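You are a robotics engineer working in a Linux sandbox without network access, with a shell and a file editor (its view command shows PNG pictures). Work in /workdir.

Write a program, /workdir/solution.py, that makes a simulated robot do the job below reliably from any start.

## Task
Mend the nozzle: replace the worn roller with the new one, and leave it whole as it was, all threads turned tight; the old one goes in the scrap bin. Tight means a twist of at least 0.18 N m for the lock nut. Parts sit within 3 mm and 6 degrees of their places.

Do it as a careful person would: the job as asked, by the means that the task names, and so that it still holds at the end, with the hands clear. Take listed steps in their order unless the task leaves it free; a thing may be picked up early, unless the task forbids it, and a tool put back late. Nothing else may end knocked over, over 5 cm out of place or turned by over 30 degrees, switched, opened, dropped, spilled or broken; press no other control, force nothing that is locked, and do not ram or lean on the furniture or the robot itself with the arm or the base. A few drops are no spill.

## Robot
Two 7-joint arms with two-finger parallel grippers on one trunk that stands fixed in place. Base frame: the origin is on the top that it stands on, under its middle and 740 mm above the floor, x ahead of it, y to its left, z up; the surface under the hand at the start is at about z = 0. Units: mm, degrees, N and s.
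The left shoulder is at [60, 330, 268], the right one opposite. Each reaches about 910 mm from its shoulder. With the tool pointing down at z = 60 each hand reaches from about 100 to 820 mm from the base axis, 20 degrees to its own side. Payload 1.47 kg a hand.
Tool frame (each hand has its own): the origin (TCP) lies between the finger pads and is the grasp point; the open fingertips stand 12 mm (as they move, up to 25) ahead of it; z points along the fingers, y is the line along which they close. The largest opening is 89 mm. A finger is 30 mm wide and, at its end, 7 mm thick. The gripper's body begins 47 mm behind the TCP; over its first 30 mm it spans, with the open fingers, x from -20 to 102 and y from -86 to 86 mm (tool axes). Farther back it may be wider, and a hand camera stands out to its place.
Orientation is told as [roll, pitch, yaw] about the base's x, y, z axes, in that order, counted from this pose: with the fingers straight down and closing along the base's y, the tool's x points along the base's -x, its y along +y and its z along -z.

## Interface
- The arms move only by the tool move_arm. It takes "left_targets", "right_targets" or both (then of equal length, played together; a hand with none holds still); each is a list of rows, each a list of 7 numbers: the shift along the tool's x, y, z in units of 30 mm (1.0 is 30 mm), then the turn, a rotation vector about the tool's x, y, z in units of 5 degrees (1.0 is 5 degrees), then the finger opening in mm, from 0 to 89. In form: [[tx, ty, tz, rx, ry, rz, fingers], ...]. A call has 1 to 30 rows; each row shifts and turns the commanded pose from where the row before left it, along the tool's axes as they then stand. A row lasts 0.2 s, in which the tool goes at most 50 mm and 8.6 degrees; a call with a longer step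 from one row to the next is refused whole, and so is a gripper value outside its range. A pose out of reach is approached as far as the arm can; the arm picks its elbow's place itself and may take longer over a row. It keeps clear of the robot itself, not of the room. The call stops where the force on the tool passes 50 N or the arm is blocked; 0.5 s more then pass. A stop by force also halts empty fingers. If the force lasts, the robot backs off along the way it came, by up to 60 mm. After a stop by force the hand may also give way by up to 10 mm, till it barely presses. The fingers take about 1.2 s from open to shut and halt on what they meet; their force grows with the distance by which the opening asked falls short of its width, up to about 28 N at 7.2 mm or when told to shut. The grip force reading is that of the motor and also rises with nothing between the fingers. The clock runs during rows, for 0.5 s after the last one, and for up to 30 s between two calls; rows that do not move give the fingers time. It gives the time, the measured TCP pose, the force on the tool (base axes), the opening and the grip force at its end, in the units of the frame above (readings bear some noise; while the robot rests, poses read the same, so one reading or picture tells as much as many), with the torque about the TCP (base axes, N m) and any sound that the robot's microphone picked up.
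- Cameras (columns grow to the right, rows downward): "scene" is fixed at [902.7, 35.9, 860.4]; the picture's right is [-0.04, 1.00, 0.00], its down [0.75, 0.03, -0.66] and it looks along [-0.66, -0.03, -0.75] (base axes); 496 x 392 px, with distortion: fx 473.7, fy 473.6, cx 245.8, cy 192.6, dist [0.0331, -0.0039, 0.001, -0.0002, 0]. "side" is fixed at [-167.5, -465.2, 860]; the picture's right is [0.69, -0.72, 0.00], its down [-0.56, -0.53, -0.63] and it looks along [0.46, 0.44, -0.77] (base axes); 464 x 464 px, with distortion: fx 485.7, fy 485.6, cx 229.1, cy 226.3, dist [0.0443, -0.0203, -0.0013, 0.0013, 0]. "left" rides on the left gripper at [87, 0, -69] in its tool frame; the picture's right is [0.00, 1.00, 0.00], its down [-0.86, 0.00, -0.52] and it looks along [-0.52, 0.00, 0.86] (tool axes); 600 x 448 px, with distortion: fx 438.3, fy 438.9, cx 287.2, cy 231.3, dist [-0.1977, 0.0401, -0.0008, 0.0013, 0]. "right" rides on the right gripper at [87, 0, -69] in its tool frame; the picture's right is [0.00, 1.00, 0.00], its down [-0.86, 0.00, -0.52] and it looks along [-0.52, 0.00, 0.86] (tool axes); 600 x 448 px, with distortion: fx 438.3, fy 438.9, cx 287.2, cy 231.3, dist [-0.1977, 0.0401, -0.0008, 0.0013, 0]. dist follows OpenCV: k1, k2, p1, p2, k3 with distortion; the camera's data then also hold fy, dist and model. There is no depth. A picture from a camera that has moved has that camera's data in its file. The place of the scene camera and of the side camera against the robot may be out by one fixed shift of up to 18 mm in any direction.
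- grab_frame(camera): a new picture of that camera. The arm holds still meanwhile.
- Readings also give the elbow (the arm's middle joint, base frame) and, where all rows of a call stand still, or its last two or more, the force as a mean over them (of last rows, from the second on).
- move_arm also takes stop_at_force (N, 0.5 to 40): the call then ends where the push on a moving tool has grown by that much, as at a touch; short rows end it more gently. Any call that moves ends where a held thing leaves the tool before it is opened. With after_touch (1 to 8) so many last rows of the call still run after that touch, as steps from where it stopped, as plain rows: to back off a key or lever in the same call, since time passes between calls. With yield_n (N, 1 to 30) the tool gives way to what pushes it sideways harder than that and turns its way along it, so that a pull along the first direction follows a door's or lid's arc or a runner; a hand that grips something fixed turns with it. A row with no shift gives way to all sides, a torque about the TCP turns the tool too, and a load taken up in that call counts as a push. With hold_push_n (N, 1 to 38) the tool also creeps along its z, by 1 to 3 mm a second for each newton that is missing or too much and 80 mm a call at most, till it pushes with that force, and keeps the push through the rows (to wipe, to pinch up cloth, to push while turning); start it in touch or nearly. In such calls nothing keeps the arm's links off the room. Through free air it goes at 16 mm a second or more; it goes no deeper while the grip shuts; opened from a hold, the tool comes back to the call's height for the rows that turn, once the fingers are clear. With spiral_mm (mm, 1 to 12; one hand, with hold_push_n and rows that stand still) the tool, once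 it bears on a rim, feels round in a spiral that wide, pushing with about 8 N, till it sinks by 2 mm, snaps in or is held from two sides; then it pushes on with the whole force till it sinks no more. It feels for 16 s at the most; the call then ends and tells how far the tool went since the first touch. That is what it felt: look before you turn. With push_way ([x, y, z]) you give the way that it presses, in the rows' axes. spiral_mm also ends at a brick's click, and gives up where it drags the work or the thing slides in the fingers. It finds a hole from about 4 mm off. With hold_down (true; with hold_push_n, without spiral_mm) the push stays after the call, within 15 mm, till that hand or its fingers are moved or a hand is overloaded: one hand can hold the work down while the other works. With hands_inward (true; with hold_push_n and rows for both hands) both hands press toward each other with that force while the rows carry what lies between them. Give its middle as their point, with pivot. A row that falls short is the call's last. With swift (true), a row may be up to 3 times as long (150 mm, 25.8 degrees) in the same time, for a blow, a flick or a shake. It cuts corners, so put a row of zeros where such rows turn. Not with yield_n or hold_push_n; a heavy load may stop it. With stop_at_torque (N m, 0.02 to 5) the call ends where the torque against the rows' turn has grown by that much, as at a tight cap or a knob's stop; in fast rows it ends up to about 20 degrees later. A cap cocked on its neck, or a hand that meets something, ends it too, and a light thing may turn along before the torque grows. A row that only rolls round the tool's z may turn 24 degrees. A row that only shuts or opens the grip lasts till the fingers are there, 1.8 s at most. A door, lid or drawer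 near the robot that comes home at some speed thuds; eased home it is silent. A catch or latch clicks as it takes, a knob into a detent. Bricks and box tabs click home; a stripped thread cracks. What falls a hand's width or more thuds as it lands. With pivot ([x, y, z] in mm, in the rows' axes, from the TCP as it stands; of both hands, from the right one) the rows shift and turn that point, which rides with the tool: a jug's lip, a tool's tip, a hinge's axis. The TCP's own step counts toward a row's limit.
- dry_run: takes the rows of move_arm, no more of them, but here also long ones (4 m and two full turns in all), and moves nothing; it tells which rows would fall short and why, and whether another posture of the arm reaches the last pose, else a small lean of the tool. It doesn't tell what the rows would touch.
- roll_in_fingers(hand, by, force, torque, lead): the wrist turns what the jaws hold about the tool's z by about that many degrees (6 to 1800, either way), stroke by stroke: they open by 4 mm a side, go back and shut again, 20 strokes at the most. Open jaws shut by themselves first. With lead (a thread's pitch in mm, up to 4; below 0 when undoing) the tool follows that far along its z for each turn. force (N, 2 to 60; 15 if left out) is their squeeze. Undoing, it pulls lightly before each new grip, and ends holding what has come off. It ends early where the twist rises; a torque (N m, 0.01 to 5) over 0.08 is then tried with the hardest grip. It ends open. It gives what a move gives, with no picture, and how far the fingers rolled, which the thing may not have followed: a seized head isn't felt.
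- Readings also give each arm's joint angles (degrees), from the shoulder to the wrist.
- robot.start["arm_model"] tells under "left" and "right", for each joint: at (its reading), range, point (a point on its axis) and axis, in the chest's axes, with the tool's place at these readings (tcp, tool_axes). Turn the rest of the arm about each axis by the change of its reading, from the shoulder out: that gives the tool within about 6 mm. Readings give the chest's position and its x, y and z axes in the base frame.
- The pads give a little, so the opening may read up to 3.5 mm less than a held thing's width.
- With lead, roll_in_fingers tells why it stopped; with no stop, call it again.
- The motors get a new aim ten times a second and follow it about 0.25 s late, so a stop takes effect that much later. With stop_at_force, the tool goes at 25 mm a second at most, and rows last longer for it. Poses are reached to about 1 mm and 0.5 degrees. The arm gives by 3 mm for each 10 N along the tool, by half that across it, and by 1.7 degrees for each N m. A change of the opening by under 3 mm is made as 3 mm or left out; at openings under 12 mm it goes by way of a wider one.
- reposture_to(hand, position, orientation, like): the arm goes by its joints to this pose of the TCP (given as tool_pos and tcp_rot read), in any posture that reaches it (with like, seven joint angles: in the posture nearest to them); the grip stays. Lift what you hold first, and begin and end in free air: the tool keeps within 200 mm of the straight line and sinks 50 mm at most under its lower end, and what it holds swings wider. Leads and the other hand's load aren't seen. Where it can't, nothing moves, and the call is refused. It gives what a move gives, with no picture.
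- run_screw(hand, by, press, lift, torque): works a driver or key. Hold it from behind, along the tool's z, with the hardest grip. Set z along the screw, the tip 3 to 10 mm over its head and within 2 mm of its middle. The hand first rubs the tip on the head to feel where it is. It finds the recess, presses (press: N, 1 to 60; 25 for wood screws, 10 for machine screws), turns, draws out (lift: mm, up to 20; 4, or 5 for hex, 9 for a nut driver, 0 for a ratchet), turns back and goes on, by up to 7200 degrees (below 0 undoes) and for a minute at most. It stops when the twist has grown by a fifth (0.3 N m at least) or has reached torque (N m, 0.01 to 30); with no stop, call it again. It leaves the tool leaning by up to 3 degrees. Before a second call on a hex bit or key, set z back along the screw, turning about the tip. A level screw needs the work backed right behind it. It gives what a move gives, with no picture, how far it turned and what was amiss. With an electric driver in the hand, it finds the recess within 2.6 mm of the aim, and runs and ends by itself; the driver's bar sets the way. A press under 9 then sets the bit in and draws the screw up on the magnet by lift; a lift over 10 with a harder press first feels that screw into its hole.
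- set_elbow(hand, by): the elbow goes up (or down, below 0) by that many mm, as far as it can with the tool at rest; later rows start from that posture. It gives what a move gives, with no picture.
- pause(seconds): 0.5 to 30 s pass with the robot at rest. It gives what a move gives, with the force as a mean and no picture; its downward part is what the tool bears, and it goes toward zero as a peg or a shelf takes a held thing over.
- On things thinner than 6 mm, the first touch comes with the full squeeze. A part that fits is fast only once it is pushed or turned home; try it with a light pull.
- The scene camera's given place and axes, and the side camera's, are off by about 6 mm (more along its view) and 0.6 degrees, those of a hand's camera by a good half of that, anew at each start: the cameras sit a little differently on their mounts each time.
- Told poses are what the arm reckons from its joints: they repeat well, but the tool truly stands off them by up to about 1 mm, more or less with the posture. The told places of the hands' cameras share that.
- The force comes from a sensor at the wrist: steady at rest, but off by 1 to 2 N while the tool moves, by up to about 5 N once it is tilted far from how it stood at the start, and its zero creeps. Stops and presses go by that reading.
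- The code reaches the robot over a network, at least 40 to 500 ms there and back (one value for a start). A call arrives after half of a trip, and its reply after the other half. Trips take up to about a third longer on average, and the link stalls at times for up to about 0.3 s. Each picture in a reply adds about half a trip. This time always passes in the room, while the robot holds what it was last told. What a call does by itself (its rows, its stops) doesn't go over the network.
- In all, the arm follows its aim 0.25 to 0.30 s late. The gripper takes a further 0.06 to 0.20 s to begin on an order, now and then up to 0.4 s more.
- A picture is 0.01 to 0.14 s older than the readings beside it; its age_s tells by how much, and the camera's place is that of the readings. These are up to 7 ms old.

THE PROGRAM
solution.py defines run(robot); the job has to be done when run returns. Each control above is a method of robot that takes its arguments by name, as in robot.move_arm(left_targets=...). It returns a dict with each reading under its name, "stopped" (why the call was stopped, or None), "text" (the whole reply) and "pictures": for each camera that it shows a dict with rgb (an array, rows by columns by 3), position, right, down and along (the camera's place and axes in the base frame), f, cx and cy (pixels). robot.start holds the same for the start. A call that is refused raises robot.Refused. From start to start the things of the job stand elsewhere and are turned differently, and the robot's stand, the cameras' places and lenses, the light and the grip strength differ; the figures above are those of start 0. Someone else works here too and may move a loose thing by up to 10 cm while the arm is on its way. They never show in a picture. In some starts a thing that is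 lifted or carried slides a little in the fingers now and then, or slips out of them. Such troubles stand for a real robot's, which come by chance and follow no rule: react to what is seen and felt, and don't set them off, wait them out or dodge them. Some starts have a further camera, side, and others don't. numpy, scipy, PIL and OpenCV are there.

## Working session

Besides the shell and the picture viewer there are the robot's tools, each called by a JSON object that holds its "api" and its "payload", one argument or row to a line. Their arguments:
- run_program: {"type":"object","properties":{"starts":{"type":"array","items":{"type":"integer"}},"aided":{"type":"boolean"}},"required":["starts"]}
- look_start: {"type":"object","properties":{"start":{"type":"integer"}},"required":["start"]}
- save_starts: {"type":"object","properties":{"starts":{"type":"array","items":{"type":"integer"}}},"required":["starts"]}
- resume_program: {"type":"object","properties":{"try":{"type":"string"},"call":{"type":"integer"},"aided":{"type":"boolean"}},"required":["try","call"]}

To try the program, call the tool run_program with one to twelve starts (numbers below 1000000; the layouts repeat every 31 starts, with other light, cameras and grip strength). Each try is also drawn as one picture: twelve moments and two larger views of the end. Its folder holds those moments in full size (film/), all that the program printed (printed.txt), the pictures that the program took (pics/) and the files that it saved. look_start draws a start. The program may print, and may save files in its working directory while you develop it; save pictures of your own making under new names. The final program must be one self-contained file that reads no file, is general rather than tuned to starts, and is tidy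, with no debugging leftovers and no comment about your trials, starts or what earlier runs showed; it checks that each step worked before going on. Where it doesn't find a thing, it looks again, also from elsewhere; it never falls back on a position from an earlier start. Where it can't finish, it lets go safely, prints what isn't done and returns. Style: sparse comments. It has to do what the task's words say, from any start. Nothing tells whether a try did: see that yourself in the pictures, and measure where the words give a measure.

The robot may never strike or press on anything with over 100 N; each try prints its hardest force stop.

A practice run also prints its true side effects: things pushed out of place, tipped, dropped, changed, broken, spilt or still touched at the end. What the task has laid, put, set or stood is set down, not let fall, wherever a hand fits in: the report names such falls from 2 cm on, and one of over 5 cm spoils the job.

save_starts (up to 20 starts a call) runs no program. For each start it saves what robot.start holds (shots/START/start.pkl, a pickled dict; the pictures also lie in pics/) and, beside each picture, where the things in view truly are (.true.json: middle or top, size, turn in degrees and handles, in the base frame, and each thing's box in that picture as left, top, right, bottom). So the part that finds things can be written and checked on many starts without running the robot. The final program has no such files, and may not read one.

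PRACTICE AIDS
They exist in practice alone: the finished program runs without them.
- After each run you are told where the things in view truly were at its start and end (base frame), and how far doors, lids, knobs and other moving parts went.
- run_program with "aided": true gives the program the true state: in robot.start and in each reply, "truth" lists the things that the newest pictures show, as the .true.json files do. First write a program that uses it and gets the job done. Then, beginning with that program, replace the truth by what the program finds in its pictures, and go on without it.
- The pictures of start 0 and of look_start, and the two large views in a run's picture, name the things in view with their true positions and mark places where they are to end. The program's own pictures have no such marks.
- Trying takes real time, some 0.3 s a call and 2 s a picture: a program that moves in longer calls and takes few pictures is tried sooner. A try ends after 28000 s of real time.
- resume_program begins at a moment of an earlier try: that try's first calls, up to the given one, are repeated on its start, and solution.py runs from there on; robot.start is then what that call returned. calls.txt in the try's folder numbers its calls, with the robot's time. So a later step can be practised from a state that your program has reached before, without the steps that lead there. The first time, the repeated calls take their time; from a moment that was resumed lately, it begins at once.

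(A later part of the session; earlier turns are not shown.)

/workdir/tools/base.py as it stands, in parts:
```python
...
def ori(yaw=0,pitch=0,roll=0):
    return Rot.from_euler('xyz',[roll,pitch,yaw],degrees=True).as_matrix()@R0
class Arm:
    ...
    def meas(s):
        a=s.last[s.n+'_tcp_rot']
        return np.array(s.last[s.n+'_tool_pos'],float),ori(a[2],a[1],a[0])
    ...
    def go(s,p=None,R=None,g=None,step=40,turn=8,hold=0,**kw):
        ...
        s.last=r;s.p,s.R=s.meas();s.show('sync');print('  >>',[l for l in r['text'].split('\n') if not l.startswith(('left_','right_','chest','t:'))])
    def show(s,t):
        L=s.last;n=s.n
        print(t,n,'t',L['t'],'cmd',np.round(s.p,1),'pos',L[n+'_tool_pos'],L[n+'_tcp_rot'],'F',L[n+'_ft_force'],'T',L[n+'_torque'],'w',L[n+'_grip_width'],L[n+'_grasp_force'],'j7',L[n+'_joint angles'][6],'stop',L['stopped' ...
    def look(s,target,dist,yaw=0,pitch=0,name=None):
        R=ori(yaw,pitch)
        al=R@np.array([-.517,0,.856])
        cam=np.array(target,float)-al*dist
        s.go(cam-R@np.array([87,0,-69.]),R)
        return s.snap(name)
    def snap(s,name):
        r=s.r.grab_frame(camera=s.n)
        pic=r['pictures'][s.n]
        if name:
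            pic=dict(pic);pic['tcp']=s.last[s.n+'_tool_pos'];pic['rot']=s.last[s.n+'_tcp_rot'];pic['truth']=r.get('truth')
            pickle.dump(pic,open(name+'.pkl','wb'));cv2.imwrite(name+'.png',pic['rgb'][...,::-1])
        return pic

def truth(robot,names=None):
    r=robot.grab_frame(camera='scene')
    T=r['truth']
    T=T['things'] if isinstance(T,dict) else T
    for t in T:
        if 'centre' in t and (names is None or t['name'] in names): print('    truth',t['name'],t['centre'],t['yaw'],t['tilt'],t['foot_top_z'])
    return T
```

View /workdir/view/m1.png

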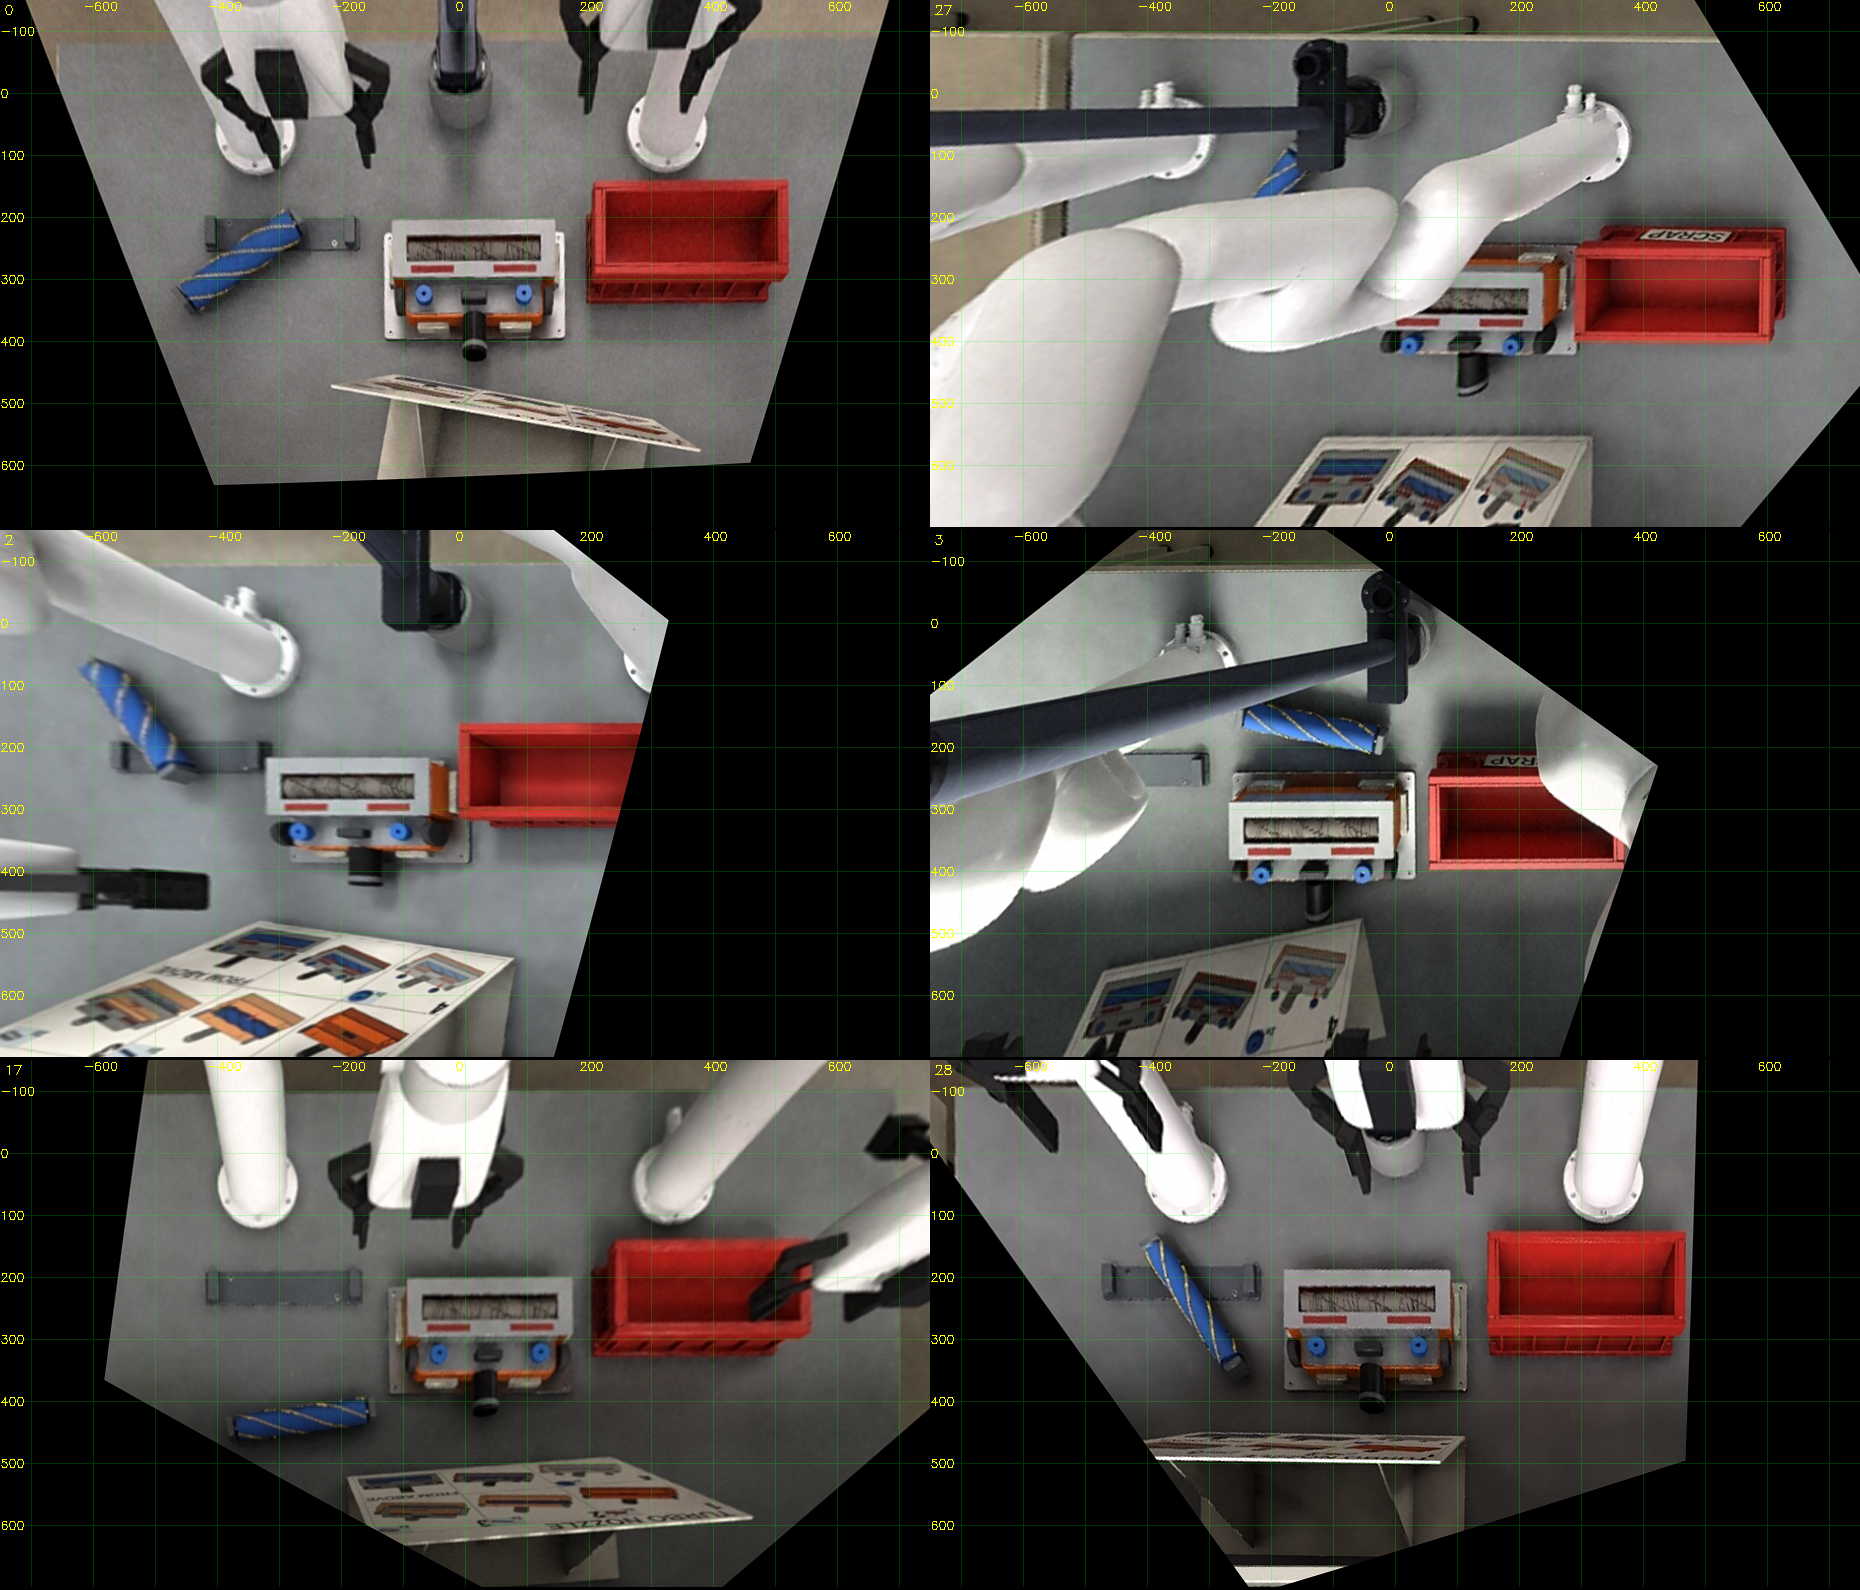

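```bash
cd /workdir; python3 - <<'E'
s=open('tools/base.py').read()
a=s.index("    def show(s,t):");b=s.index("    def look(")
s=s[:a]+'''    def show(s,t):
        L=s.last;n=s.n
        if s.quiet and not L['stopped']: return
        j=lambda v:' '.join('%g'%round(float(x),2) for x in v)
        print(t,n[0],L['t'],'| c',j(np.round(s.p,1)),'| p',j(L[n+'_tool_pos']),'| r',j(L[n+'_tcp_rot']),'| F',j(L[n+'_ft_force']),'| T',j(L[n+'_torque']),'| w',L[n+'_grip_width'],L[n+'_grasp_force'],'|',L['stopped'] or '')
    quiet=False
    def raw(s,rows,**kw):
        s.last=s.r.move_arm(**{s.n+'_targets':[[float(v) for v in r] for r in rows]},**kw);s.g=rows[-1][6]
        s.p,s.R=s.meas();s.show('raw')
        x=[l for l in s.last['text'].split('\\n') if not l.startswith(('left','right','chest','t:'))]
        if x: print('  >>',x)
        return s.last
    def fix(s,p,R,n=2):
        for _ in range(n):
            s.p,s.R=s.meas();s.go(p,R,step=15)
            if np.linalg.norm(s.meas()[0]-p)<.6: break
'''+s[b:]
open('tools/base.py','w').write(s)
E
cat tools/base.py > solution.py; cat >> solution.py <<'E'
def undo(L,c,swift):
    L.go([*c,110],ori(-10),g=31)
    L.go([*c,70],step=15)
    for k in range(8):
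        deg=312;n=13
        rows=[[0,0,0,0,0,0,0]]+[[0,0,-deg/360/n/30,0,0,-deg/n/5,0]]*n
        if k<7:
            m=swift or 13
            rows+=[[0,0,0,0,0,0,0],[0,0,0,0,0,0,31],[0,0,-11/30,0,0,0,31]]+[[0,0,0,0,0,deg/m/5,31]]*m+[[0,0,11/30,0,0,0,31]]
            if len(rows)>30:
                L.raw(rows[:14]);rows=rows[15:]
        try: L.raw(rows,**({'swift':True} if swift else {}))
        except L.r.Refused as e:
            print('REFUSED',e);return False
    L.go(L.p+[0,0,25],stop_at_force=4)
    truth(L.r,['lock nut'])
    return True
def run(robot):
    L=Arm(robot,'left');Rr=Arm(robot,'right')
    Rr.go([330,-330,300])
    if not undo(L,[352,96],5): undo(L,[352,96],0)
    L.snap('held0')
    L.go(L.p,ori(200));L.go(L.p,ori(90))
    L.go([400,200,100]);L.go([400,200,45]);L.go([400,200,20],stop_at_force=3);L.go(g=40);L.go(L.p+[0,0,70])
    L.snap('park0')
    undo(L,[352,-56],0)
    L.go(L.p,ori(200));L.go(L.p,ori(90))
    L.go([400,260,100]);L.go([400,260,45]);L.go([400,260,20],stop_at_force=3);L.go(g=40);L.go(L.p+[0,0,70])
    truth(robot)
    L.look([352,96,45],170,yaw=90,name='stud0')
    L.look([320,20,45],260,yaw=0,name='stud1')
    L.go([352,20,120],ori(90),g=28);L.go([352,20,66],stop_at_force=5);L.snap('tab0')
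    L.go(g=0);L.go(L.p+[0,0,30],step=5);L.snap('tab1');truth(robot,['sole plate'])
    L.go(L.p+[0,0,20]);L.go([200,20,L.p[2]]);L.go([200,20,60]);L.go([200,20,15],stop_at_force=4);truth(robot,['sole plate']);L.snap('tab2')
    L.go(g=30,hold=3);L.snap('tab3');L.go(L.p+[0,0,60]);truth(robot,['sole plate'])
    L.look([160,20,10],260,yaw=90,name='plate0')
    L.look([300,20,45],260,yaw=0,pitch=20,name='in0')
    L.look([284,130,45],170,yaw=90,pitch=0,name='in1')
    L.look([284,130,45],170,yaw=0,pitch=0,name='in2')
    L.look([284,-90,45],170,yaw=0,pitch=0,name='in3')
E
```

```text
(no output)
```

{"api": "run_program", "payload": {
  "starts": [0],
  "aided": true
}}

```text
start 0: the program ran to its end; ended at 207 s after 90 calls; force stops 1, the hardest at 90 N; side effects: tn shell was pushed out of place; picture: runs/008_start0/film.png
truly, at the start (base frame, mm): new roller middle [277.0, -348.0, 23.0], turned 124.0 degrees; sole plate middle [306.0, 20.0, 45.0], turned -90.0 degrees; lock nut middle [352.0, 96.0, 46.0], turned -90.0 degrees; lock nut middle [352.0, -56.0, 46.0], turned -90.0 degrees; worn roller middle [284.0, 20.0, 36.0], turned -90.0 degrees; scrap bin top [265.0, 345.0, 8.0], turned -90.0 degrees; turbo nozzle middle [339.0, 20.0, 31.0], turned -90.0 degrees; scrap bin middle [265.0, 345.0, 35.0], turned -90.0 degrees; leaflet middle [581.0, 81.0, 133.0], turned -100.0 degrees
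truly, at the end (base frame, mm): new roller middle [277.0, -348.0, 23.0], turned 124.0 degrees; sole plate middle [154.0, 19.0, 40.0], turned -90.0 degrees; lock nut middle [200.0, 96.0, 45.0], turned 23.0 degrees; lock nut middle [201.0, -56.0, 45.0], turned 34.0 degrees; worn roller middle [133.0, 20.0, 30.0], turned -90.0 degrees; scrap bin top [263.0, 345.0, 8.0], turned -91.0 degrees; turbo nozzle middle [188.0, 20.0, 29.0], turned -90.0 degrees; leaflet middle [581.0, 81.0, 133.0], turned -100.0 degrees; scrap bin middle [263.0, 345.0, 35.0], turned -91.0 degrees
 r 0 0 89.8 | F 0.2 0.6 0.8 | T -0.03 0.03 -0.01 | w 27.9 0.1 | stopped in row 2 (left hand): the force on the tool changed by as much as was asked; the commanded pose now lies on the row's line, as far along as the tool got
go l 183.0 | c 351.4 20.1 72.5 | p 351.3 20.1 72.6 | r -0.1 0 89.8 | F -0.1 -0.2 0 | T 0.04 -0.05 0 | w 13.9 28.7 | 
go l 184.9 | c 351.4 20.1 102.5 | p 351.5 20 102.2 | r 0 0 89.9 | F -0.2 0.4 -7 | T -0.07 -0.29 0 | w 13.9 28.1 | 
    truth sole plate [305.0, 21.0, 72.0] -90.0 3 [58.0, 85.0]
go l 186.2 | c 351.4 20.1 122.5 | p 351.6 21.1 122.3 | r 0 0 89.9 | F -0.2 0 -7 | T -0.01 -0.31 0 | w 13.9 27.9 | 
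go l 187.7 | c 200 20 122.5 | p 199.9 20.6 122.2 | r -0.1 0 89.8 | F -0.1 0.1 -7.2 | T -0.02 -0.28 0 | w 13.9 27.7 | 
  !! ["left joints allow a turn about the tool's z of: [200.0, -150.0]", 'stops so far: 2, the hardest at 90 N']
go l 188.7 | c 200.3 17.9 70.2 | p 200.3 17.9 70.2 | r 0.2 0.3 90 | F -1.6 4.4 20.4 | T 0.33 -0.11 0.02 | w 14.3 27.4 | 
  !! ["left joints allow a turn about the tool's z of: [200.0, -150.0]", 'stops so far: 2, the hardest at 90 N', "stopped in row 1 (left hand): the force on the tool changed by as much as was asked; the commanded pose now lies on the row's line, as far along as the tool got"]
go l 189.7 | c 200.5 19.1 70.7 | p 200.5 19.1 70.7 | r 0.6 0.4 90.1 | F 0.7 -0.4 -4.8 | T -0.13 -0.08 0.05 | w 14.3 28.0 | stopped in row 1 (left hand): the force on the tool changed by as much as was asked; the commanded pose now lies on the row's line, as far along as the tool got
    truth sole plate [154.0, 20.0, 41.0] -90.0 3 [27.0, 55.0]
go l 192.0 | c 200.5 19.1 70.7 | p 200 19.3 70.5 | r 0.1 0.3 90.1 | F -0.7 -0.4 1.4 | T -0.05 -0.01 -0.01 | w 30.3 0.0 | 
go l 193.2 | c 200.5 19.1 130.7 | p 199.2 19.1 131 | r -0.1 0.2 90.1 | F 0.1 0.2 -0.1 | T -0.04 0.01 0 | w 30.3 0.1 | 
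    truth sole plate [154.0, 19.0, 40.0] -90.0 4 [26.0, 55.0]
go l 194.7 | c 160 -27.4 163.6 | p 157.6 -27.6 162.6 | r -0.6 -0.3 89.8 | F 0.2 -0.2 -0.2 | T 0.02 0.04 -0.01 | w 30.3 0.1 | 
go l 198.0 | c 308 20 205.5 | p 306.1 19.5 206.2 | r 0.4 19.4 -0.2 | F 0.1 -0.1 -0.5 | T 0.01 0.03 0 | w 30.3 0.0 | 
go l 201.2 | c 284 129.1 121.5 | p 283.4 128.8 122.3 | r -0.8 -0.3 89.8 | F 0 0 -0.4 | T 0 -0.01 0 | w 30.3 0.0 | 
go l 204.5 | c 283.1 130 121.5 | p 283 129.3 122.6 | r 0.4 -1 -0.3 | F 0.2 0 -0.1 | T 0 0.03 0 | w 30.3 0.1 | 
go l 206.8 | c 283.1 -90 121.5 | p 281.7 -90.7 121.4 | r 0.4 -0.9 -0.4 | F 0 -0.2 -0.2 | T 0.02 0.02 0 | w 30.3 0.0 |
```

```bash
cd /workdir; cat runs/008*/printed.txt | cut -c1-170 | head -60
```

```text
go r 2.5 | c 330 -330 300 | p 330.7 -329.6 300.5 | r 0 0 0 | F 0.4 0.1 -0.2 | T -0.01 0.06 0.01 | w 88.7 0.0 | 
go l 4.7 | c 352 96 110 | p 351.5 95.7 109.4 | r 0 0.1 -9.8 | F -0.3 -0.1 0.3 | T 0.02 -0.04 0 | w 31.3 0.0 | 
go l 5.9 | c 352 96 70 | p 352 96.5 70 | r 0 0.1 -9.8 | F -0.1 0.1 0 | T -0.01 -0.02 0 | w 31.3 0.1 | 
REFUSED row 18 steps farther than a row can; nothing moved
go l 6.9 | c 352 96 110 | p 353 95.6 111.2 | r -0.2 -0.2 -9.8 | F 0.1 0.1 0.4 | T -0.03 -0.01 -0.01 | w 31.3 0.1 | 
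go l 8.2 | c 352 96 70 | p 351.7 96.3 70 | r 0 0.1 -9.8 | F 0 0.2 -0.1 | T -0.02 0 0.01 | w 31.3 0.0 | 
raw l 11.2 | c 348.9 98.3 74.5 | p 348.9 98.3 74.5 | r -0.1 -0.7 133.3 | F 3 -7.1 -1.4 | T -0.24 0.08 0.17 | w 25.8 27.6 | stopped in row 9 (left hand): the force on the 
  >> ['stops so far: 1, the hardest at 90 N', 'stopped in row 9 (left hand): the force on the tool passed its limit at 90 N (the readings are from after the stop); the co
raw l 16.9 | c 346.5 102.4 83.9 | p 346.5 102.4 83.9 | r -0.3 1 -88.6 | F -0.3 0 -0.2 | T 0 -0.04 0 | w 30.9 0.0 | 
  >> ['stops so far: 1, the hardest at 90 N']
raw l 21.0 | c 346 102.7 84.6 | p 346 102.7 84.6 | r -1.2 0.5 -136.4 | F -0.3 0 -0.2 | T 0 -0.05 0 | w 0.0 22.7 | 
  >> ['stops so far: 1, the hardest at 90 N']
raw l 25.4 | c 346 102.2 84.8 | p 346 102.2 84.8 | r -0.5 1.1 -88.9 | F -0.5 0.2 0.2 | T -0.03 -0.07 0 | w 30.9 0.0 | 
  >> ['stops so far: 1, the hardest at 90 N']
raw l 29.5 | c 347.2 102.6 85.8 | p 347.2 102.6 85.8 | r -1.3 0.3 -136.3 | F -0.2 -0.2 0.2 | T 0.03 -0.03 0.01 | w 0.0 22.9 | 
  >> ['stops so far: 1, the hardest at 90 N']
raw l 34.0 | c 346.5 102.4 85.8 | p 346.5 102.4 85.8 | r -0.5 1.1 -88.8 | F -0.3 0.1 0.3 | T 0 -0.06 -0.01 | w 30.9 0.0 | 
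  >> ['stops so far: 1, the hardest at 90 N']
raw l 38.0 | c 346.5 102.6 87.5 | p 346.5 102.6 87.5 | r -1.2 0.4 -136.5 | F -0.5 -0.1 0.2 | T 0.01 -0.07 0.01 | w 0.0 22.9 | 
  >> ['stops so far: 1, the hardest at 90 N']
raw l 42.5 | c 346.3 102.3 87.4 | p 346.3 102.3 87.4 | r -0.4 1.2 -88.7 | F 0 0 0 | T 0 0 0.01 | w 30.9 0.0 | 
  >> ['stops so far: 1, the hardest at 90 N']
raw l 46.6 | c 346.1 102.6 89 | p 346.1 102.6 89 | r -1.2 0.2 -136.7 | F 0.1 0 0.2 | T 0.01 0 0 | w 0.0 23.2 | 
  >> ['stops so far: 1, the hardest at 90 N']
raw l 51.1 | c 345.8 102.2 88.3 | p 345.8 102.2 88.3 | r -0.5 1.1 -89 | F -0.5 0.3 -0.1 | T -0.05 -0.08 0.01 | w 30.9 0.0 | 
  >> ['stops so far: 1, the hardest at 90 N']
raw l 54.9 | c 346.8 102.4 90.3 | p 346.8 102.4 90.3 | r -1.2 0.2 -136.6 | F 0.2 -0.3 0.2 | T 0.05 0.02 0 | w 0.0 22.6 | 
  >> ['stops so far: 1, the hardest at 90 N']
raw l 59.4 | c 346.1 102.2 90.6 | p 346.1 102.2 90.6 | r -0.3 1.2 -88.9 | F 0.2 0.3 -0.1 | T -0.05 0.04 0.01 | w 30.9 0.1 | 
  >> ['stops so far: 1, the hardest at 90 N']
raw l 63.5 | c 347 102.7 90.8 | p 347 102.7 90.8 | r -1.1 0.4 -136.6 | F -0.2 0.2 -0.1 | T -0.04 -0.03 -0.01 | w 0.0 22.7 | 
  >> ['stops so far: 1, the hardest at 90 N']
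raw l 68.0 | c 346.2 102.1 91.4 | p 346.2 102.1 91.4 | r -0.3 1.2 -89.1 | F -0.2 -0.1 0.2 | T 0.01 -0.02 0.01 | w 30.9 0.0 | 
  >> ['stops so far: 1, the hardest at 90 N']
raw l 72.0 | c 346.8 102.6 92.7 | p 346.8 102.6 92.7 | r -1.2 0.2 -136.5 | F 0 0 0.2 | T -0.01 0 0 | w 0.0 22.9 | 
  >> ['stops so far: 1, the hardest at 90 N']
go l 73.7 | c 346.8 102.6 117.7 | p 346.4 102.4 117.8 | r -1.2 0.2 -136.7 | F -0.2 0.1 -0.1 | T -0.01 -0.03 -0.01 | w 0.0 22.4 | 
    truth lock nut [351.0, 97.0, 46.0] 22.0 0 [37.0, 55.0]
    truth lock nut [351.0, -55.0, 46.0] -90.0 0 [37.0, 54.0]
go l 75.4 | c 346.8 102.6 117.7 | p 346.8 102.2 117.6 | r 0 -0.1 -160.2 | F 0.1 0 -0.1 | T -0.01 0.02 0 | w 0.0 22.5 | 
go l 78.9 | c 346.8 102.6 117.7 | p 346.6 102.3 117.4 | r 0.1 0 89.5 | F 0.1 0 -0.4 | T -0.01 0.01 0 | w 0.0 22.5 | 
go l 81.0 | c 400 200 100 | p 400.2 199.2 99.9 | r 0.1 0 89.7 | F -0.1 0.3 -0.3 | T -0.05 -0.01 -0.01 | w 0.0 22.7 | 
go l 82.8 | c 400 200 45 | p 401.1 199.8 45.5 | r -0.2 -0.1 89.7 | F 0.1 0 -0.2 | T 0 0.02 0 | w 0.0 22.7 | 
  !! ["left joints allow a turn about the tool's z of: [160.0, -190.0]", 'stops so far: 1, the hardest at 90 N', "stopped in row 1 (left hand): the force on the tool chan
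go l 84.7 | c 401.1 199.9 24.6 | p 401.1 199.9 24.6 | r -0.2 -0.1 89.7 | F -0.3 0.4 0.3 | T -0.01 0.03 -0.01 | w 0.0 23.0 | stopped in row 1 (left hand): the force on the
go l 86.4 | c 401.1 199.9 24.6 | p 401.2 200 24.9 | r 0.1 -0.1 89.7 | F 0.7 0.4 1 | T -0.04 0.09 -0.01 | w 40.1 0.0 | 
go l 87.5 | c 401.1 199.9 94.6 | p 400.3 200.1 94.8 | r -0.2 -0.1 89.6 | F -0.1 -0.2 -0.3 | T 0.02 -0.01 0 | w 40.1 0.0 | 
go l 91.0 | c 352 -56 110 | p 351.8 -56.3 109.6 | r -0.2 0 -10 | F -0.2 -0.4 -0.3 | T 0.05 -0.04 0 | w 30.9 0.0 | 
go l 92.2 | c 352 -56 70 | p 351.8 -55.5 70 | r -0.1 0.1 -9.9 | F -0.2 0.4 -0.3 | T -0.05 -0.05 0.01 | w 30.9 0.2 | 
raw l 95.2 | c 350.8 -53.5 73.9 | p 350.8 -53.5 73.9 | r 0.2 0 144.3 | F 4.3 -14.4 -2.5 | T -0.16 -0.22 0.24 | w 25.2 27.0 | stopped in row 10 (left hand): the arm was bl
  >> ['stops so far: 2, the hardest at 90 N', 'stopped in row 10 (left hand): the arm was blocked (hand on something outside); the commanded pose is now the measured one'
raw l 99.4 | c 347.6 -49.2 84.8 | p 347.6 -49.2 84.8 | r -0.1 0.6 -97 | F 0 0.1 -0.6 | T -0.02 0.01 0 | w 31.3 0.2 | 
  >> ['stops so far: 2, the hardest at 90 N']
raw l 103.5 | c 347.6 -49.2 86.1 | p 347.6 -49.2 86.1 | r -0.6 0.5 -144.9 | F 0 -0.3 -0.2 | T 0.05 -0.02 -0.01 | w 0.0 20.2 | 
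  >> ['stops so far: 2, the hardest at 90 N']
raw l 107.9 | c 347.2 -49.6 86.2 | p 347.2 -49.6 86.2 | r -0.1 0.5 -97 | F 0 -0.4 -0.1 | T 0.04 0 0 | w 30.9 0.1 | 
  >> ['stops so far: 2, the hardest at 90 N']
raw l 112.0 | c 347.9 -49.1 86.9 | p 347.9 -49.1 86.9 | r -0.7 0.4 -144.6 | F -0.3 0 -0.5 | T 0.01 -0.03 0.01 | w 0.0 22.2 | 
  >> ['stops so far: 2, the hardest at 90 N']
raw l 116.5 | c 347.6 -49.2 87.1 | p 347.6 -49.2 87.1 | r -0.2 0.6 -97 | F 0.1 -0.1 -0.6 | T 0.01 0.01 -0.01 | w 30.9 0.1 | 
```

```bash
cd /workdir; cat tools/base.py > solution.py; cat >> solution.py <<'E'
def run(robot):
    L=Arm(robot,'left');Rr=Arm(robot,'right');Arm.show=lambda s,t:None
    Rr.go([330,-330,300])
    import builtins,io,contextlib
    def q(f,*a,**k):
        with contextlib.redirect_stdout(io.StringIO()): return f(*a,**k)
    def touch(p,F=7):
        q(L.go,p,step=1.0,stop_at_force=F)
        r=robot.pause(seconds=.6)
        return np.array(r['left_tool_pos']),np.array(r['left_ft_force']),bool(L.last['stopped'])
    L.go([352,62,110],ori(0),g=0,hold=2)
    for nm,xy,z0 in [('plate',(250,60),84),('strip',(315,80),84),('nut',(352,96),84),('wheel',(352,130),84),('tab',(352,20),84),('shelf',(352,58),66)]:
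        q(L.fix,np.array([*xy,95.]),ori(0));q(L.go,[*xy,z0]);p,F,s=touch([*xy,z0-12],5);print(nm,p,F,s);q(L.go,[*xy,95])
    for yaw,x0 in [(0,346),(25,347),(52,346),(90,339)]:
        q(L.fix,np.array([x0+2,61,95.]),ori(yaw))
        for z in [77,74.5,72,70,67]:
            q(L.fix,np.array([x0,61,z]),ori(yaw))
            p,F,s=touch([x0-12,61,z]);print(yaw,p,F,s,'x-F*.15',round(p[0]-0*F[0],1))
            q(L.go,[x0,61,z])
        q(L.go,[x0+2,61,95])
    truth(robot,['turbo nozzle','lock nut'])
E
```

```text
(no output)
```

{"api": "run_program", "payload": {
  "starts": [0],
  "aided": true
}}

```text
start 0: the program ran to its end; ended at 186 s after 139 calls; force stops 0; side effects: none; picture: runs/009_start0/film.png
truly, at the start (base frame, mm): new roller middle [277.0, -348.0, 23.0], turned 124.0 degrees; sole plate middle [306.0, 20.0, 45.0], turned -90.0 degrees; lock nut middle [352.0, 96.0, 46.0], turned -90.0 degrees; lock nut middle [352.0, -56.0, 46.0], turned -90.0 degrees; worn roller middle [284.0, 20.0, 36.0], turned -90.0 degrees; scrap bin top [265.0, 345.0, 8.0], turned -90.0 degrees; turbo nozzle middle [339.0, 20.0, 31.0], turned -90.0 degrees; scrap bin middle [265.0, 345.0, 35.0], turned -90.0 degrees; leaflet middle [581.0, 81.0, 133.0], turned -100.0 degrees
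truly, at the end (base frame, mm): new roller middle [277.0, -348.0, 23.0], turned 124.0 degrees; sole plate middle [306.0, 19.0, 45.0], turned -90.0 degrees; lock nut middle [353.0, 95.0, 46.0], turned -90.0 degrees; lock nut middle [352.0, -57.0, 46.0], turned -90.0 degrees; worn roller middle [284.0, 20.0, 36.0], turned -91.0 degrees; scrap bin top [265.0, 345.0, 8.0], turned -90.0 degrees; turbo nozzle middle [339.0, 19.0, 31.0], turned -90.0 degrees; leaflet middle [581.0, 81.0, 133.0], turned -100.0 degrees; scrap bin middle [265.0, 345.0, 35.0], turned -90.0 degrees
plate [249.8  60.   79.3] [-0.6  0.3  0.1] True
strip [314.8  79.4  79.2] [-0.4  0.   0. ] True
nut [351.9  95.7  78.8] [-0.2  0.1  0.2] True
wheel [352.8 130.1  77.6] [-0.6 -0.1  0.3] True
tab [352.7  21.1  78.5] [-0.4  0.3  0.4] True
shelf [351.9  57.3  61.2] [ 0.1 -0.2  0.2] True
0 [341.1  60.7  77.2] [ 0.6 -0.5 -0.3] True x-F*.15 341.1
0 [341.2  61.2  74.4] [ 0.6  0.  -0.3] True x-F*.15 341.2
0 [341.2  60.4  72.7] [ 0.1 -0.2  0.2] True x-F*.15 341.2
0 [341.4  61.   70.2] [ 0.5 -0.2 -0.3] True x-F*.15 341.4
0 [341.4  61.1  66.6] [ 0.3  0.2 -0.4] True x-F*.15 341.4
25 [337.5  60.3  79.2] [2.7 0.6 4.2] False x-F*.15 337.5
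25 [342.5  60.3  74.6] [ 1.2 -0.1  0.8] True x-F*.15 342.5
25 [342.   60.7  72. ] [ 1.4 -0.5 -0.5] True x-F*.15 342.0
25 [342.4  60.8  69.7] [ 1.  -0.1 -0.1] True x-F*.15 342.4
25 [342.   61.7  66.3] [ 1.6 -0.2 -0.8] True x-F*.15 342.0
52 [335.   60.8  79.2] [1.6 0.1 2.8] False x-F*.15 335.0
52 [340.2  60.9  74.8] [ 1.9 -0.1 -0.3] True x-F*.15 340.2
52 [340.1  61.   71.7] [ 1.6 -0.3 -0.6] True x-F*.15 340.1
52 [340.5  61.1  70. ] [ 0.9  0.1 -0.7] True x-F*.15 340.5
52 [341.1  60.5  66.7] [ 0.6  0.1 -0.5] True x-F*.15 341.1
90 [332.6  61.1  77. ] [ 1.  -0.2 -0.3] True x-F*.15 332.6
90 [332.5  60.5  75.6] [ 1.6 -0.2  0.7] True x-F*.15 332.5
90 [332.8  60.5  72.3] [ 1.3 -0.5  0.5] True x-F*.15 332.8
90 [333.2  60.   71.7] [0.4 0.5 0.1] True x-F*.15 333.2
90 [340.   59.9  71.7] [ 0.2 -0.1  0.2] True x-F*.15 340.0
    truth lock nut [353.0, 95.0, 46.0] -90.0 0 [37.0, 55.0]
    truth lock nut [352.0, -57.0, 46.0] -90.0 0 [37.0, 54.0]
    truth turbo nozzle [339.0, 19.0, 31.0] -90.0 0 [8.0, 53.0]
```

```bash
cd /workdir; cat tools/base.py > solution.py; cat >> solution.py <<'E'
D=5.
def tcp(c,z,yaw): return np.array([*c,z])+ori(yaw)[:,0]*D
def undo(L,c):
    Arm.quiet=True
    L.go(tcp(c,110,90),ori(90),g=31)
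    L.fix(tcp(c,84,90),ori(90))
    Arm.quiet=False
    L.go(tcp(c,70,90),step=15)
    for k in range(14):
        deg=180;n=8
        e=ori(90).T@(tcp(c,70+k*.5,90)-L.meas()[0])*.7
        rows=[[0,0,0,0,0,0,0]]+[[0,0,-deg/360/n/30,0,0,-deg/n/5,0]]*n
        if k<13:
            rows+=[[0,0,0,0,0,0,0],[0,0,0,0,0,0,31],[0,0,-11/30,0,0,0,31]]+[[0,0,0,0,0,deg/n/5,31]]*n+[[e[0]/30,e[1]/30,(11+e[2])/30,0,0,0,31]]
        Arm.quiet=k%3!=1
        L.raw(rows,pivot=[-D,0,0],stop_at_torque=.6) if 0 else L.raw(rows,pivot=[-D,0,0])
        if L.last['stopped']: raise SystemExit
    Arm.quiet=False
    L.go(L.p+[0,0,25],stop_at_force=4)
    truth(L.r,['lock nut'])
    if L.last['stopped']: raise SystemExit
    Arm.quiet=True
def park(L,xy):
    L.go(L.p,ori(180));L.go(L.p,ori(90))
    L.go([*xy,100]);L.go([*xy,42]);Arm.quiet=False;L.go([*xy,25],stop_at_force=3);Arm.quiet=True;L.go(g=40);L.go(L.p+[0,0,70])
def run(robot):
    L=Arm(robot,'left');Rr=Arm(robot,'right')
    Rr.go([330,-330,300])
    P=np.array([352,96,150.]);L.go(P,ori(90))
    for i in range(4):
        L.p,L.R=L.meas();L.go(P,ori(90))
    undo(L,[352,96])
    L.snap('held0')
    park(L,[400,200])
    L.snap('park0')
    undo(L,[352,-56])
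    park(L,[400,260])
    truth(robot,['lock nut'])
    L.look([352,96,45],170,yaw=90,name='stud0')
    L.look([320,20,45],260,yaw=0,name='stud1')
    Arm.quiet=False
    L.go([352,20,120],ori(90),g=26);L.go([352,20,66],stop_at_force=5);L.snap('tab0')
    if L.last['stopped']: return
    L.go(g=0);L.go(L.p+[0,0,30],step=5);L.snap('tab1');truth(robot,['sole plate'])
    L.go(L.p+[0,0,20]);L.go([200,20,L.p[2]]);L.go([200,20,65]);L.go([200,20,15],stop_at_force=4);truth(robot,['sole plate']);L.snap('tab2')
    L.go(g=30,hold=3);L.snap('tab3');L.go(L.p+[0,0,60]);truth(robot,['sole plate'])
    Arm.quiet=True
    L.look([160,20,10],260,yaw=90,name='plate0')
    L.look([300,20,45],260,yaw=0,pitch=20,name='in0')
    L.look([284,130,45],170,yaw=90,pitch=0,name='in1')
    L.look([284,130,45],170,yaw=0,pitch=0,name='in2')
    L.look([284,-90,45],170,yaw=0,pitch=0,name='in3')
E
sed -i "s/if x: print('  >>',x)/if x and s.last['stopped']: print('  >>',x)/" solution.py tools/base.py
```

```text
(no output)
```

{"api": "run_program", "payload": {
  "starts": [0],
  "aided": true
}}

```text
start 0: the program ran to its end; ended at 215 s after 70 calls; force stops 0; side effects: tn sole is still touched; picture: runs/010_start0/film.png
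truly, at the start (base frame, mm): new roller middle [277.0, -348.0, 23.0], turned 124.0 degrees; sole plate middle [306.0, 20.0, 45.0], turned -90.0 degrees; lock nut middle [352.0, 96.0, 46.0], turned -90.0 degrees; lock nut middle [352.0, -56.0, 46.0], turned -90.0 degrees; worn roller middle [284.0, 20.0, 36.0], turned -90.0 degrees; scrap bin top [265.0, 345.0, 8.0], turned -90.0 degrees; turbo nozzle middle [339.0, 20.0, 31.0], turned -90.0 degrees; scrap bin middle [265.0, 345.0, 35.0], turned -90.0 degrees; leaflet middle [581.0, 81.0, 133.0], turned -100.0 degrees
truly, at the end (base frame, mm): new roller middle [277.0, -348.0, 23.0], turned 124.0 degrees; sole plate middle [306.0, 19.0, 45.0], turned -90.0 degrees; lock nut middle [401.0, 205.0, 9.0], turned 91.0 degrees; lock nut middle [401.0, 264.0, 9.0], turned 90.0 degrees; worn roller middle [284.0, 20.0, 36.0], turned -90.0 degrees; scrap bin top [265.0, 345.0, 8.0], turned -90.0 degrees; turbo nozzle middle [338.0, 20.0, 31.0], turned -90.0 degrees; leaflet middle [581.0, 81.0, 133.0], turned -100.0 degrees; scrap bin middle [265.0, 345.0, 35.0], turned -90.0 degrees
0 | c 400.4 199.2 34.1 | p 400.4 199.2 34.1 | r -0.2 0.1 90.2 | F -0.2 0 0.5 | T 0 -0.02 0 | w 25.2 27.9 | stopped in row 1 (left hand): the force on the tool changed by as much as was asked; the commanded pose now lies on the row's line, as far along as the tool got
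go l 110.3 | c 352 -61 70 | p 352.7 -60.9 72.1 | r -0.1 0 90.2 | F 0.3 1.3 3.3 | T -0.01 0.08 -0.01 | w 30.3 0.1 | 
raw l 121.6 | c 352.2 -60.7 72 | p 352.2 -60.7 72 | r 0 0.2 89.8 | F 0.2 1.4 5.3 | T 0.01 0.12 -0.06 | w 31.6 0.2 | 
raw l 138.3 | c 352.6 -60.7 72.1 | p 352.6 -60.7 72.1 | r -0.1 0.1 89.7 | F 0.2 1.2 2.9 | T -0.01 0.1 -0.04 | w 31.6 0.1 | 
raw l 156.0 | c 351 -62.1 74.1 | p 351 -62.1 74.1 | r -0.2 0 89.9 | F 0.2 0.1 -0.4 | T -0.02 0.04 0.01 | w 31.3 0.1 | 
raw l 172.6 | c 352.5 -60.6 76.2 | p 352.5 -60.6 76.2 | r 0.2 0.1 90 | F 0.2 0.1 -0.4 | T -0.02 0.03 0 | w 31.3 0.1 | 
raw l 186.4 | c 351.9 -51.1 77.8 | p 351.9 -51.1 77.8 | r 0.2 -0.2 -89.9 | F -0.1 0.2 -0.3 | T -0.03 -0.01 0 | w 25.2 27.7 | 
go l 188.1 | c 351.9 -51.1 102.8 | p 351.8 -51.1 102.4 | r 0.1 -0.3 -90 | F -0.1 0.3 -0.5 | T -0.04 -0.01 -0.01 | w 25.2 27.9 | 
    truth lock nut [401.0, 205.0, 9.0] 91.0 0 [0.0, 18.0]
    truth lock nut [352.0, -56.0, 77.0] -90.0 1 [68.0, 86.0]
  !! ["left joints allow a turn about the tool's z of: [90.0, -300.0]", "stopped in row 1 (left hand): the force on the tool changed by as much as was asked; the commanded pose now lies on the row's line, as far along as the tool got"]
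go l 200.1 | c 401.2 259.1 34.2 | p 401.2 259.1 34.2 | r 0.1 -0.2 89.7 | F -0.2 -0.3 0.6 | T -0.02 -0.05 0.01 | w 25.2 28.3 | stopped in row 1 (left hand): the force on the tool changed by as much as was asked; the commanded pose now lies on the row's line, as far along as the tool got
    truth lock nut [401.0, 205.0, 9.0] 91.0 0 [0.0, 18.0]
    truth lock nut [401.0, 264.0, 9.0] 90.0 0 [0.0, 18.0]
go l 211.7 | c 352 20 120 | p 352.5 21.5 120.1 | r 0.3 0 90.4 | F 0.1 0.1 -0.2 | T -0.02 0.01 0.01 | w 26.5 0.1 | 
  !! ["left joints allow a turn about the tool's z of: [130.0, -260.0]", "stopped in row 2 (left hand): the force on the tool changed by as much as was asked; the commanded pose now lies on the row's line, as far along as the tool got"]
go l 214.6 | c 352 20.8 71.9 | p 352 20.8 71.9 | r 0.3 0 90.2 | F -0.5 0.2 0.7 | T -0.03 0.03 0 | w 26.5 0.5 | stopped in row 2 (left hand): the force on the tool changed by as much as was asked; the commanded pose now lies on the row's line, as far along as the tool got
```

```bash
cd /workdir; cat runs/010*/printed.txt | cut -c1-140 | head -18
```

```text
go r 2.5 | c 330 -330 300 | p 330.5 -329.2 299.8 | r 0 0 0 | F 0.1 0.2 -0.3 | T -0.03 0.02 0.01 | w 88.7 0.0 | 
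go l 5.5 | c 352 96 150 | p 352 95.9 148.8 | r -0.1 -0.2 90.2 | F 0.1 0 -0.4 | T 0 0.02 -0.01 | w 88.7 0.0 | 
go l 6.5 | c 352 96 150 | p 351.8 95.8 151 | r 0 0.1 90 | F -0.5 -0.1 0.2 | T -0.01 -0.06 0 | w 88.7 0.1 | 
go l 7.3 | c 352 96 150 | p 352.1 96.8 149.5 | r 0 0.1 90 | F -0.4 -0.1 0 | T 0.01 -0.06 0 | w 88.7 0.1 | 
go l 8.2 | c 352 96 150 | p 351.9 95.2 150.6 | r 0 0.1 89.9 | F -0.2 0 -0.3 | T 0 -0.02 0 | w 88.7 0.0 | 
go l 9.1 | c 352 96 150 | p 352 96.5 149.4 | r 0 0.1 90 | F -0.4 0.1 0.1 | T -0.02 -0.06 0 | w 88.7 0.1 | 
go l 13.5 | c 352 91 70 | p 352.6 91.2 72.1 | r 0 -0.2 89.9 | F 0.5 1.4 3.2 | T 0.03 0.02 -0.03 | w 30.9 0.0 | 
raw l 24.5 | c 352.2 91.1 72 | p 352.2 91.1 72 | r 0.1 0 89.8 | F -0.8 1.2 4.9 | T 0.05 0.11 -0.06 | w 31.6 0.7 | 
raw l 41.1 | c 352 91.2 72 | p 352 91.2 72 | r 0.1 -0.1 89.7 | F -0.9 0 3.2 | T 0.03 0.07 -0.02 | w 31.6 1.2 | 
raw l 57.9 | c 352.1 91.1 74.1 | p 352.1 91.1 74.1 | r -0.1 0 89.8 | F 0.1 0.1 0.2 | T -0.02 0.01 0.01 | w 31.3 0.0 | 
raw l 75.0 | c 351.8 90.6 75.6 | p 351.8 90.6 75.6 | r -0.1 -0.1 89.9 | F -0.1 0.3 -0.4 | T -0.04 0.01 0 | w 31.3 0.0 | 
raw l 89.2 | c 352.4 101 77.9 | p 352.4 101 77.9 | r 0 0.1 -90.1 | F 0 0.8 -0.4 | T -0.01 -0.01 0 | w 25.2 27.7 | 
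go l 91.0 | c 352.4 101 102.9 | p 351.9 101.1 102.8 | r -0.1 0.1 -90.2 | F 0 0.2 -0.3 | T -0.03 0 -0.01 | w 25.2 27.4 | 
    truth lock nut [352.0, 96.0, 77.0] -89.0 0 [69.0, 86.0]
    truth lock nut [353.0, -56.0, 46.0] -90.0 0 [37.0, 54.0]
  !! ["left joints allow a turn about the tool's z of: [100.0, -250.0]", "stopped in row 1 (left hand): the force on the tool changed by as 
go l 102.0 | c 400.4 199.2 34.1 | p 400.4 199.2 34.1 | r -0.2 0.1 90.2 | F -0.2 0 0.5 | T 0 -0.02 0 | w 25.2 27.9 | stopped in row 1 (left h
go l 110.3 | c 352 -61 70 | p 352.7 -60.9 72.1 | r -0.1 0 90.2 | F 0.3 1.3 3.3 | T -0.01 0.08 -0.01 | w 30.3 0.1 | 
```

```bash
cd /workdir; tail -4 runs/010*/calls.txt; cat tools/base.py > solution.py; cat >> solution.py <<'E'
def run(robot):
    L=Arm(robot,'left');Rr=Arm(robot,'right')
    L.go(L.p+[0,0,1.5]);L.go(g=0,hold=2);L.go(g=18,hold=2)
    L.go(L.p+[0,0,-9],stop_at_force=4);L.snap('tab0')
    L.go(g=0,hold=2);L.go(L.p+[0,0,6],step=2,hold=2);L.snap('tab1a');L.go(L.p+[0,0,24],step=5,hold=2);L.snap('tab1');truth(robot,['sole plate','turbo nozzle'])
    L.go(L.p+[0,0,20]);L.go([200,20,L.p[2]]);L.go([200,20,55]);L.go([200,20,15],stop_at_force=4);truth(robot,['sole plate']);L.snap('tab2')
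    L.go(g=19,hold=3);L.snap('tab3');L.go(L.p+[0,0,60]);truth(robot,['sole plate'])
    Arm.quiet=True
    L.look([160,20,10],260,yaw=90,name='plate0')
    L.look([300,20,45],260,yaw=0,pitch=20,name='in0')
    L.look([284,130,45],170,yaw=90,pitch=0,name='in1')
    L.look([284,130,45],170,yaw=0,pitch=0,name='in2')
    L.look([284,-90,45],170,yaw=0,pitch=0,name='in3')
    Arm.quiet=False
    L.go([284,20,120],ori(90),g=46);L.go([284,20,48],stop_at_force=5);L.snap('r0');L.go(g=0,hold=2)
    L.go(L.p+[0,0,8],step=2,hold=2);L.go(L.p+[0,0,50],step=5,hold=2);L.snap('r1');truth(robot,['worn roller','turbo nozzle'])
    L.go(L.p+[0,0,50]);L.go([265,345,L.p[2]]);L.go([265,345,70],stop_at_force=8);L.go([265,345,30],stop_at_force=4);L.snap('b0');L.go(g=46,hold=2);L.go(L.p+[0,0,100]);truth(robot,['worn roller','scrap bin'])
    Arm.quiet=True
    L.go([284,130,170]);
    L.look([284,130,35],170,yaw=90,pitch=0,name='e1')
    L.look([300,20,45],260,yaw=0,pitch=25,name='e0')
    L.look([284,130,35],170,yaw=0,pitch=20,name='e2')
    L.look([284,-90,35],170,yaw=0,pitch=20,name='e3')
    L.look([284,-90,35],170,yaw=-90,pitch=0,name='e4')
E
```

```text
67 208.5 s grab_frame
68 211.7 s move_arm
69 214.6 s move_arm
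70 214.8 s grab_frame
```

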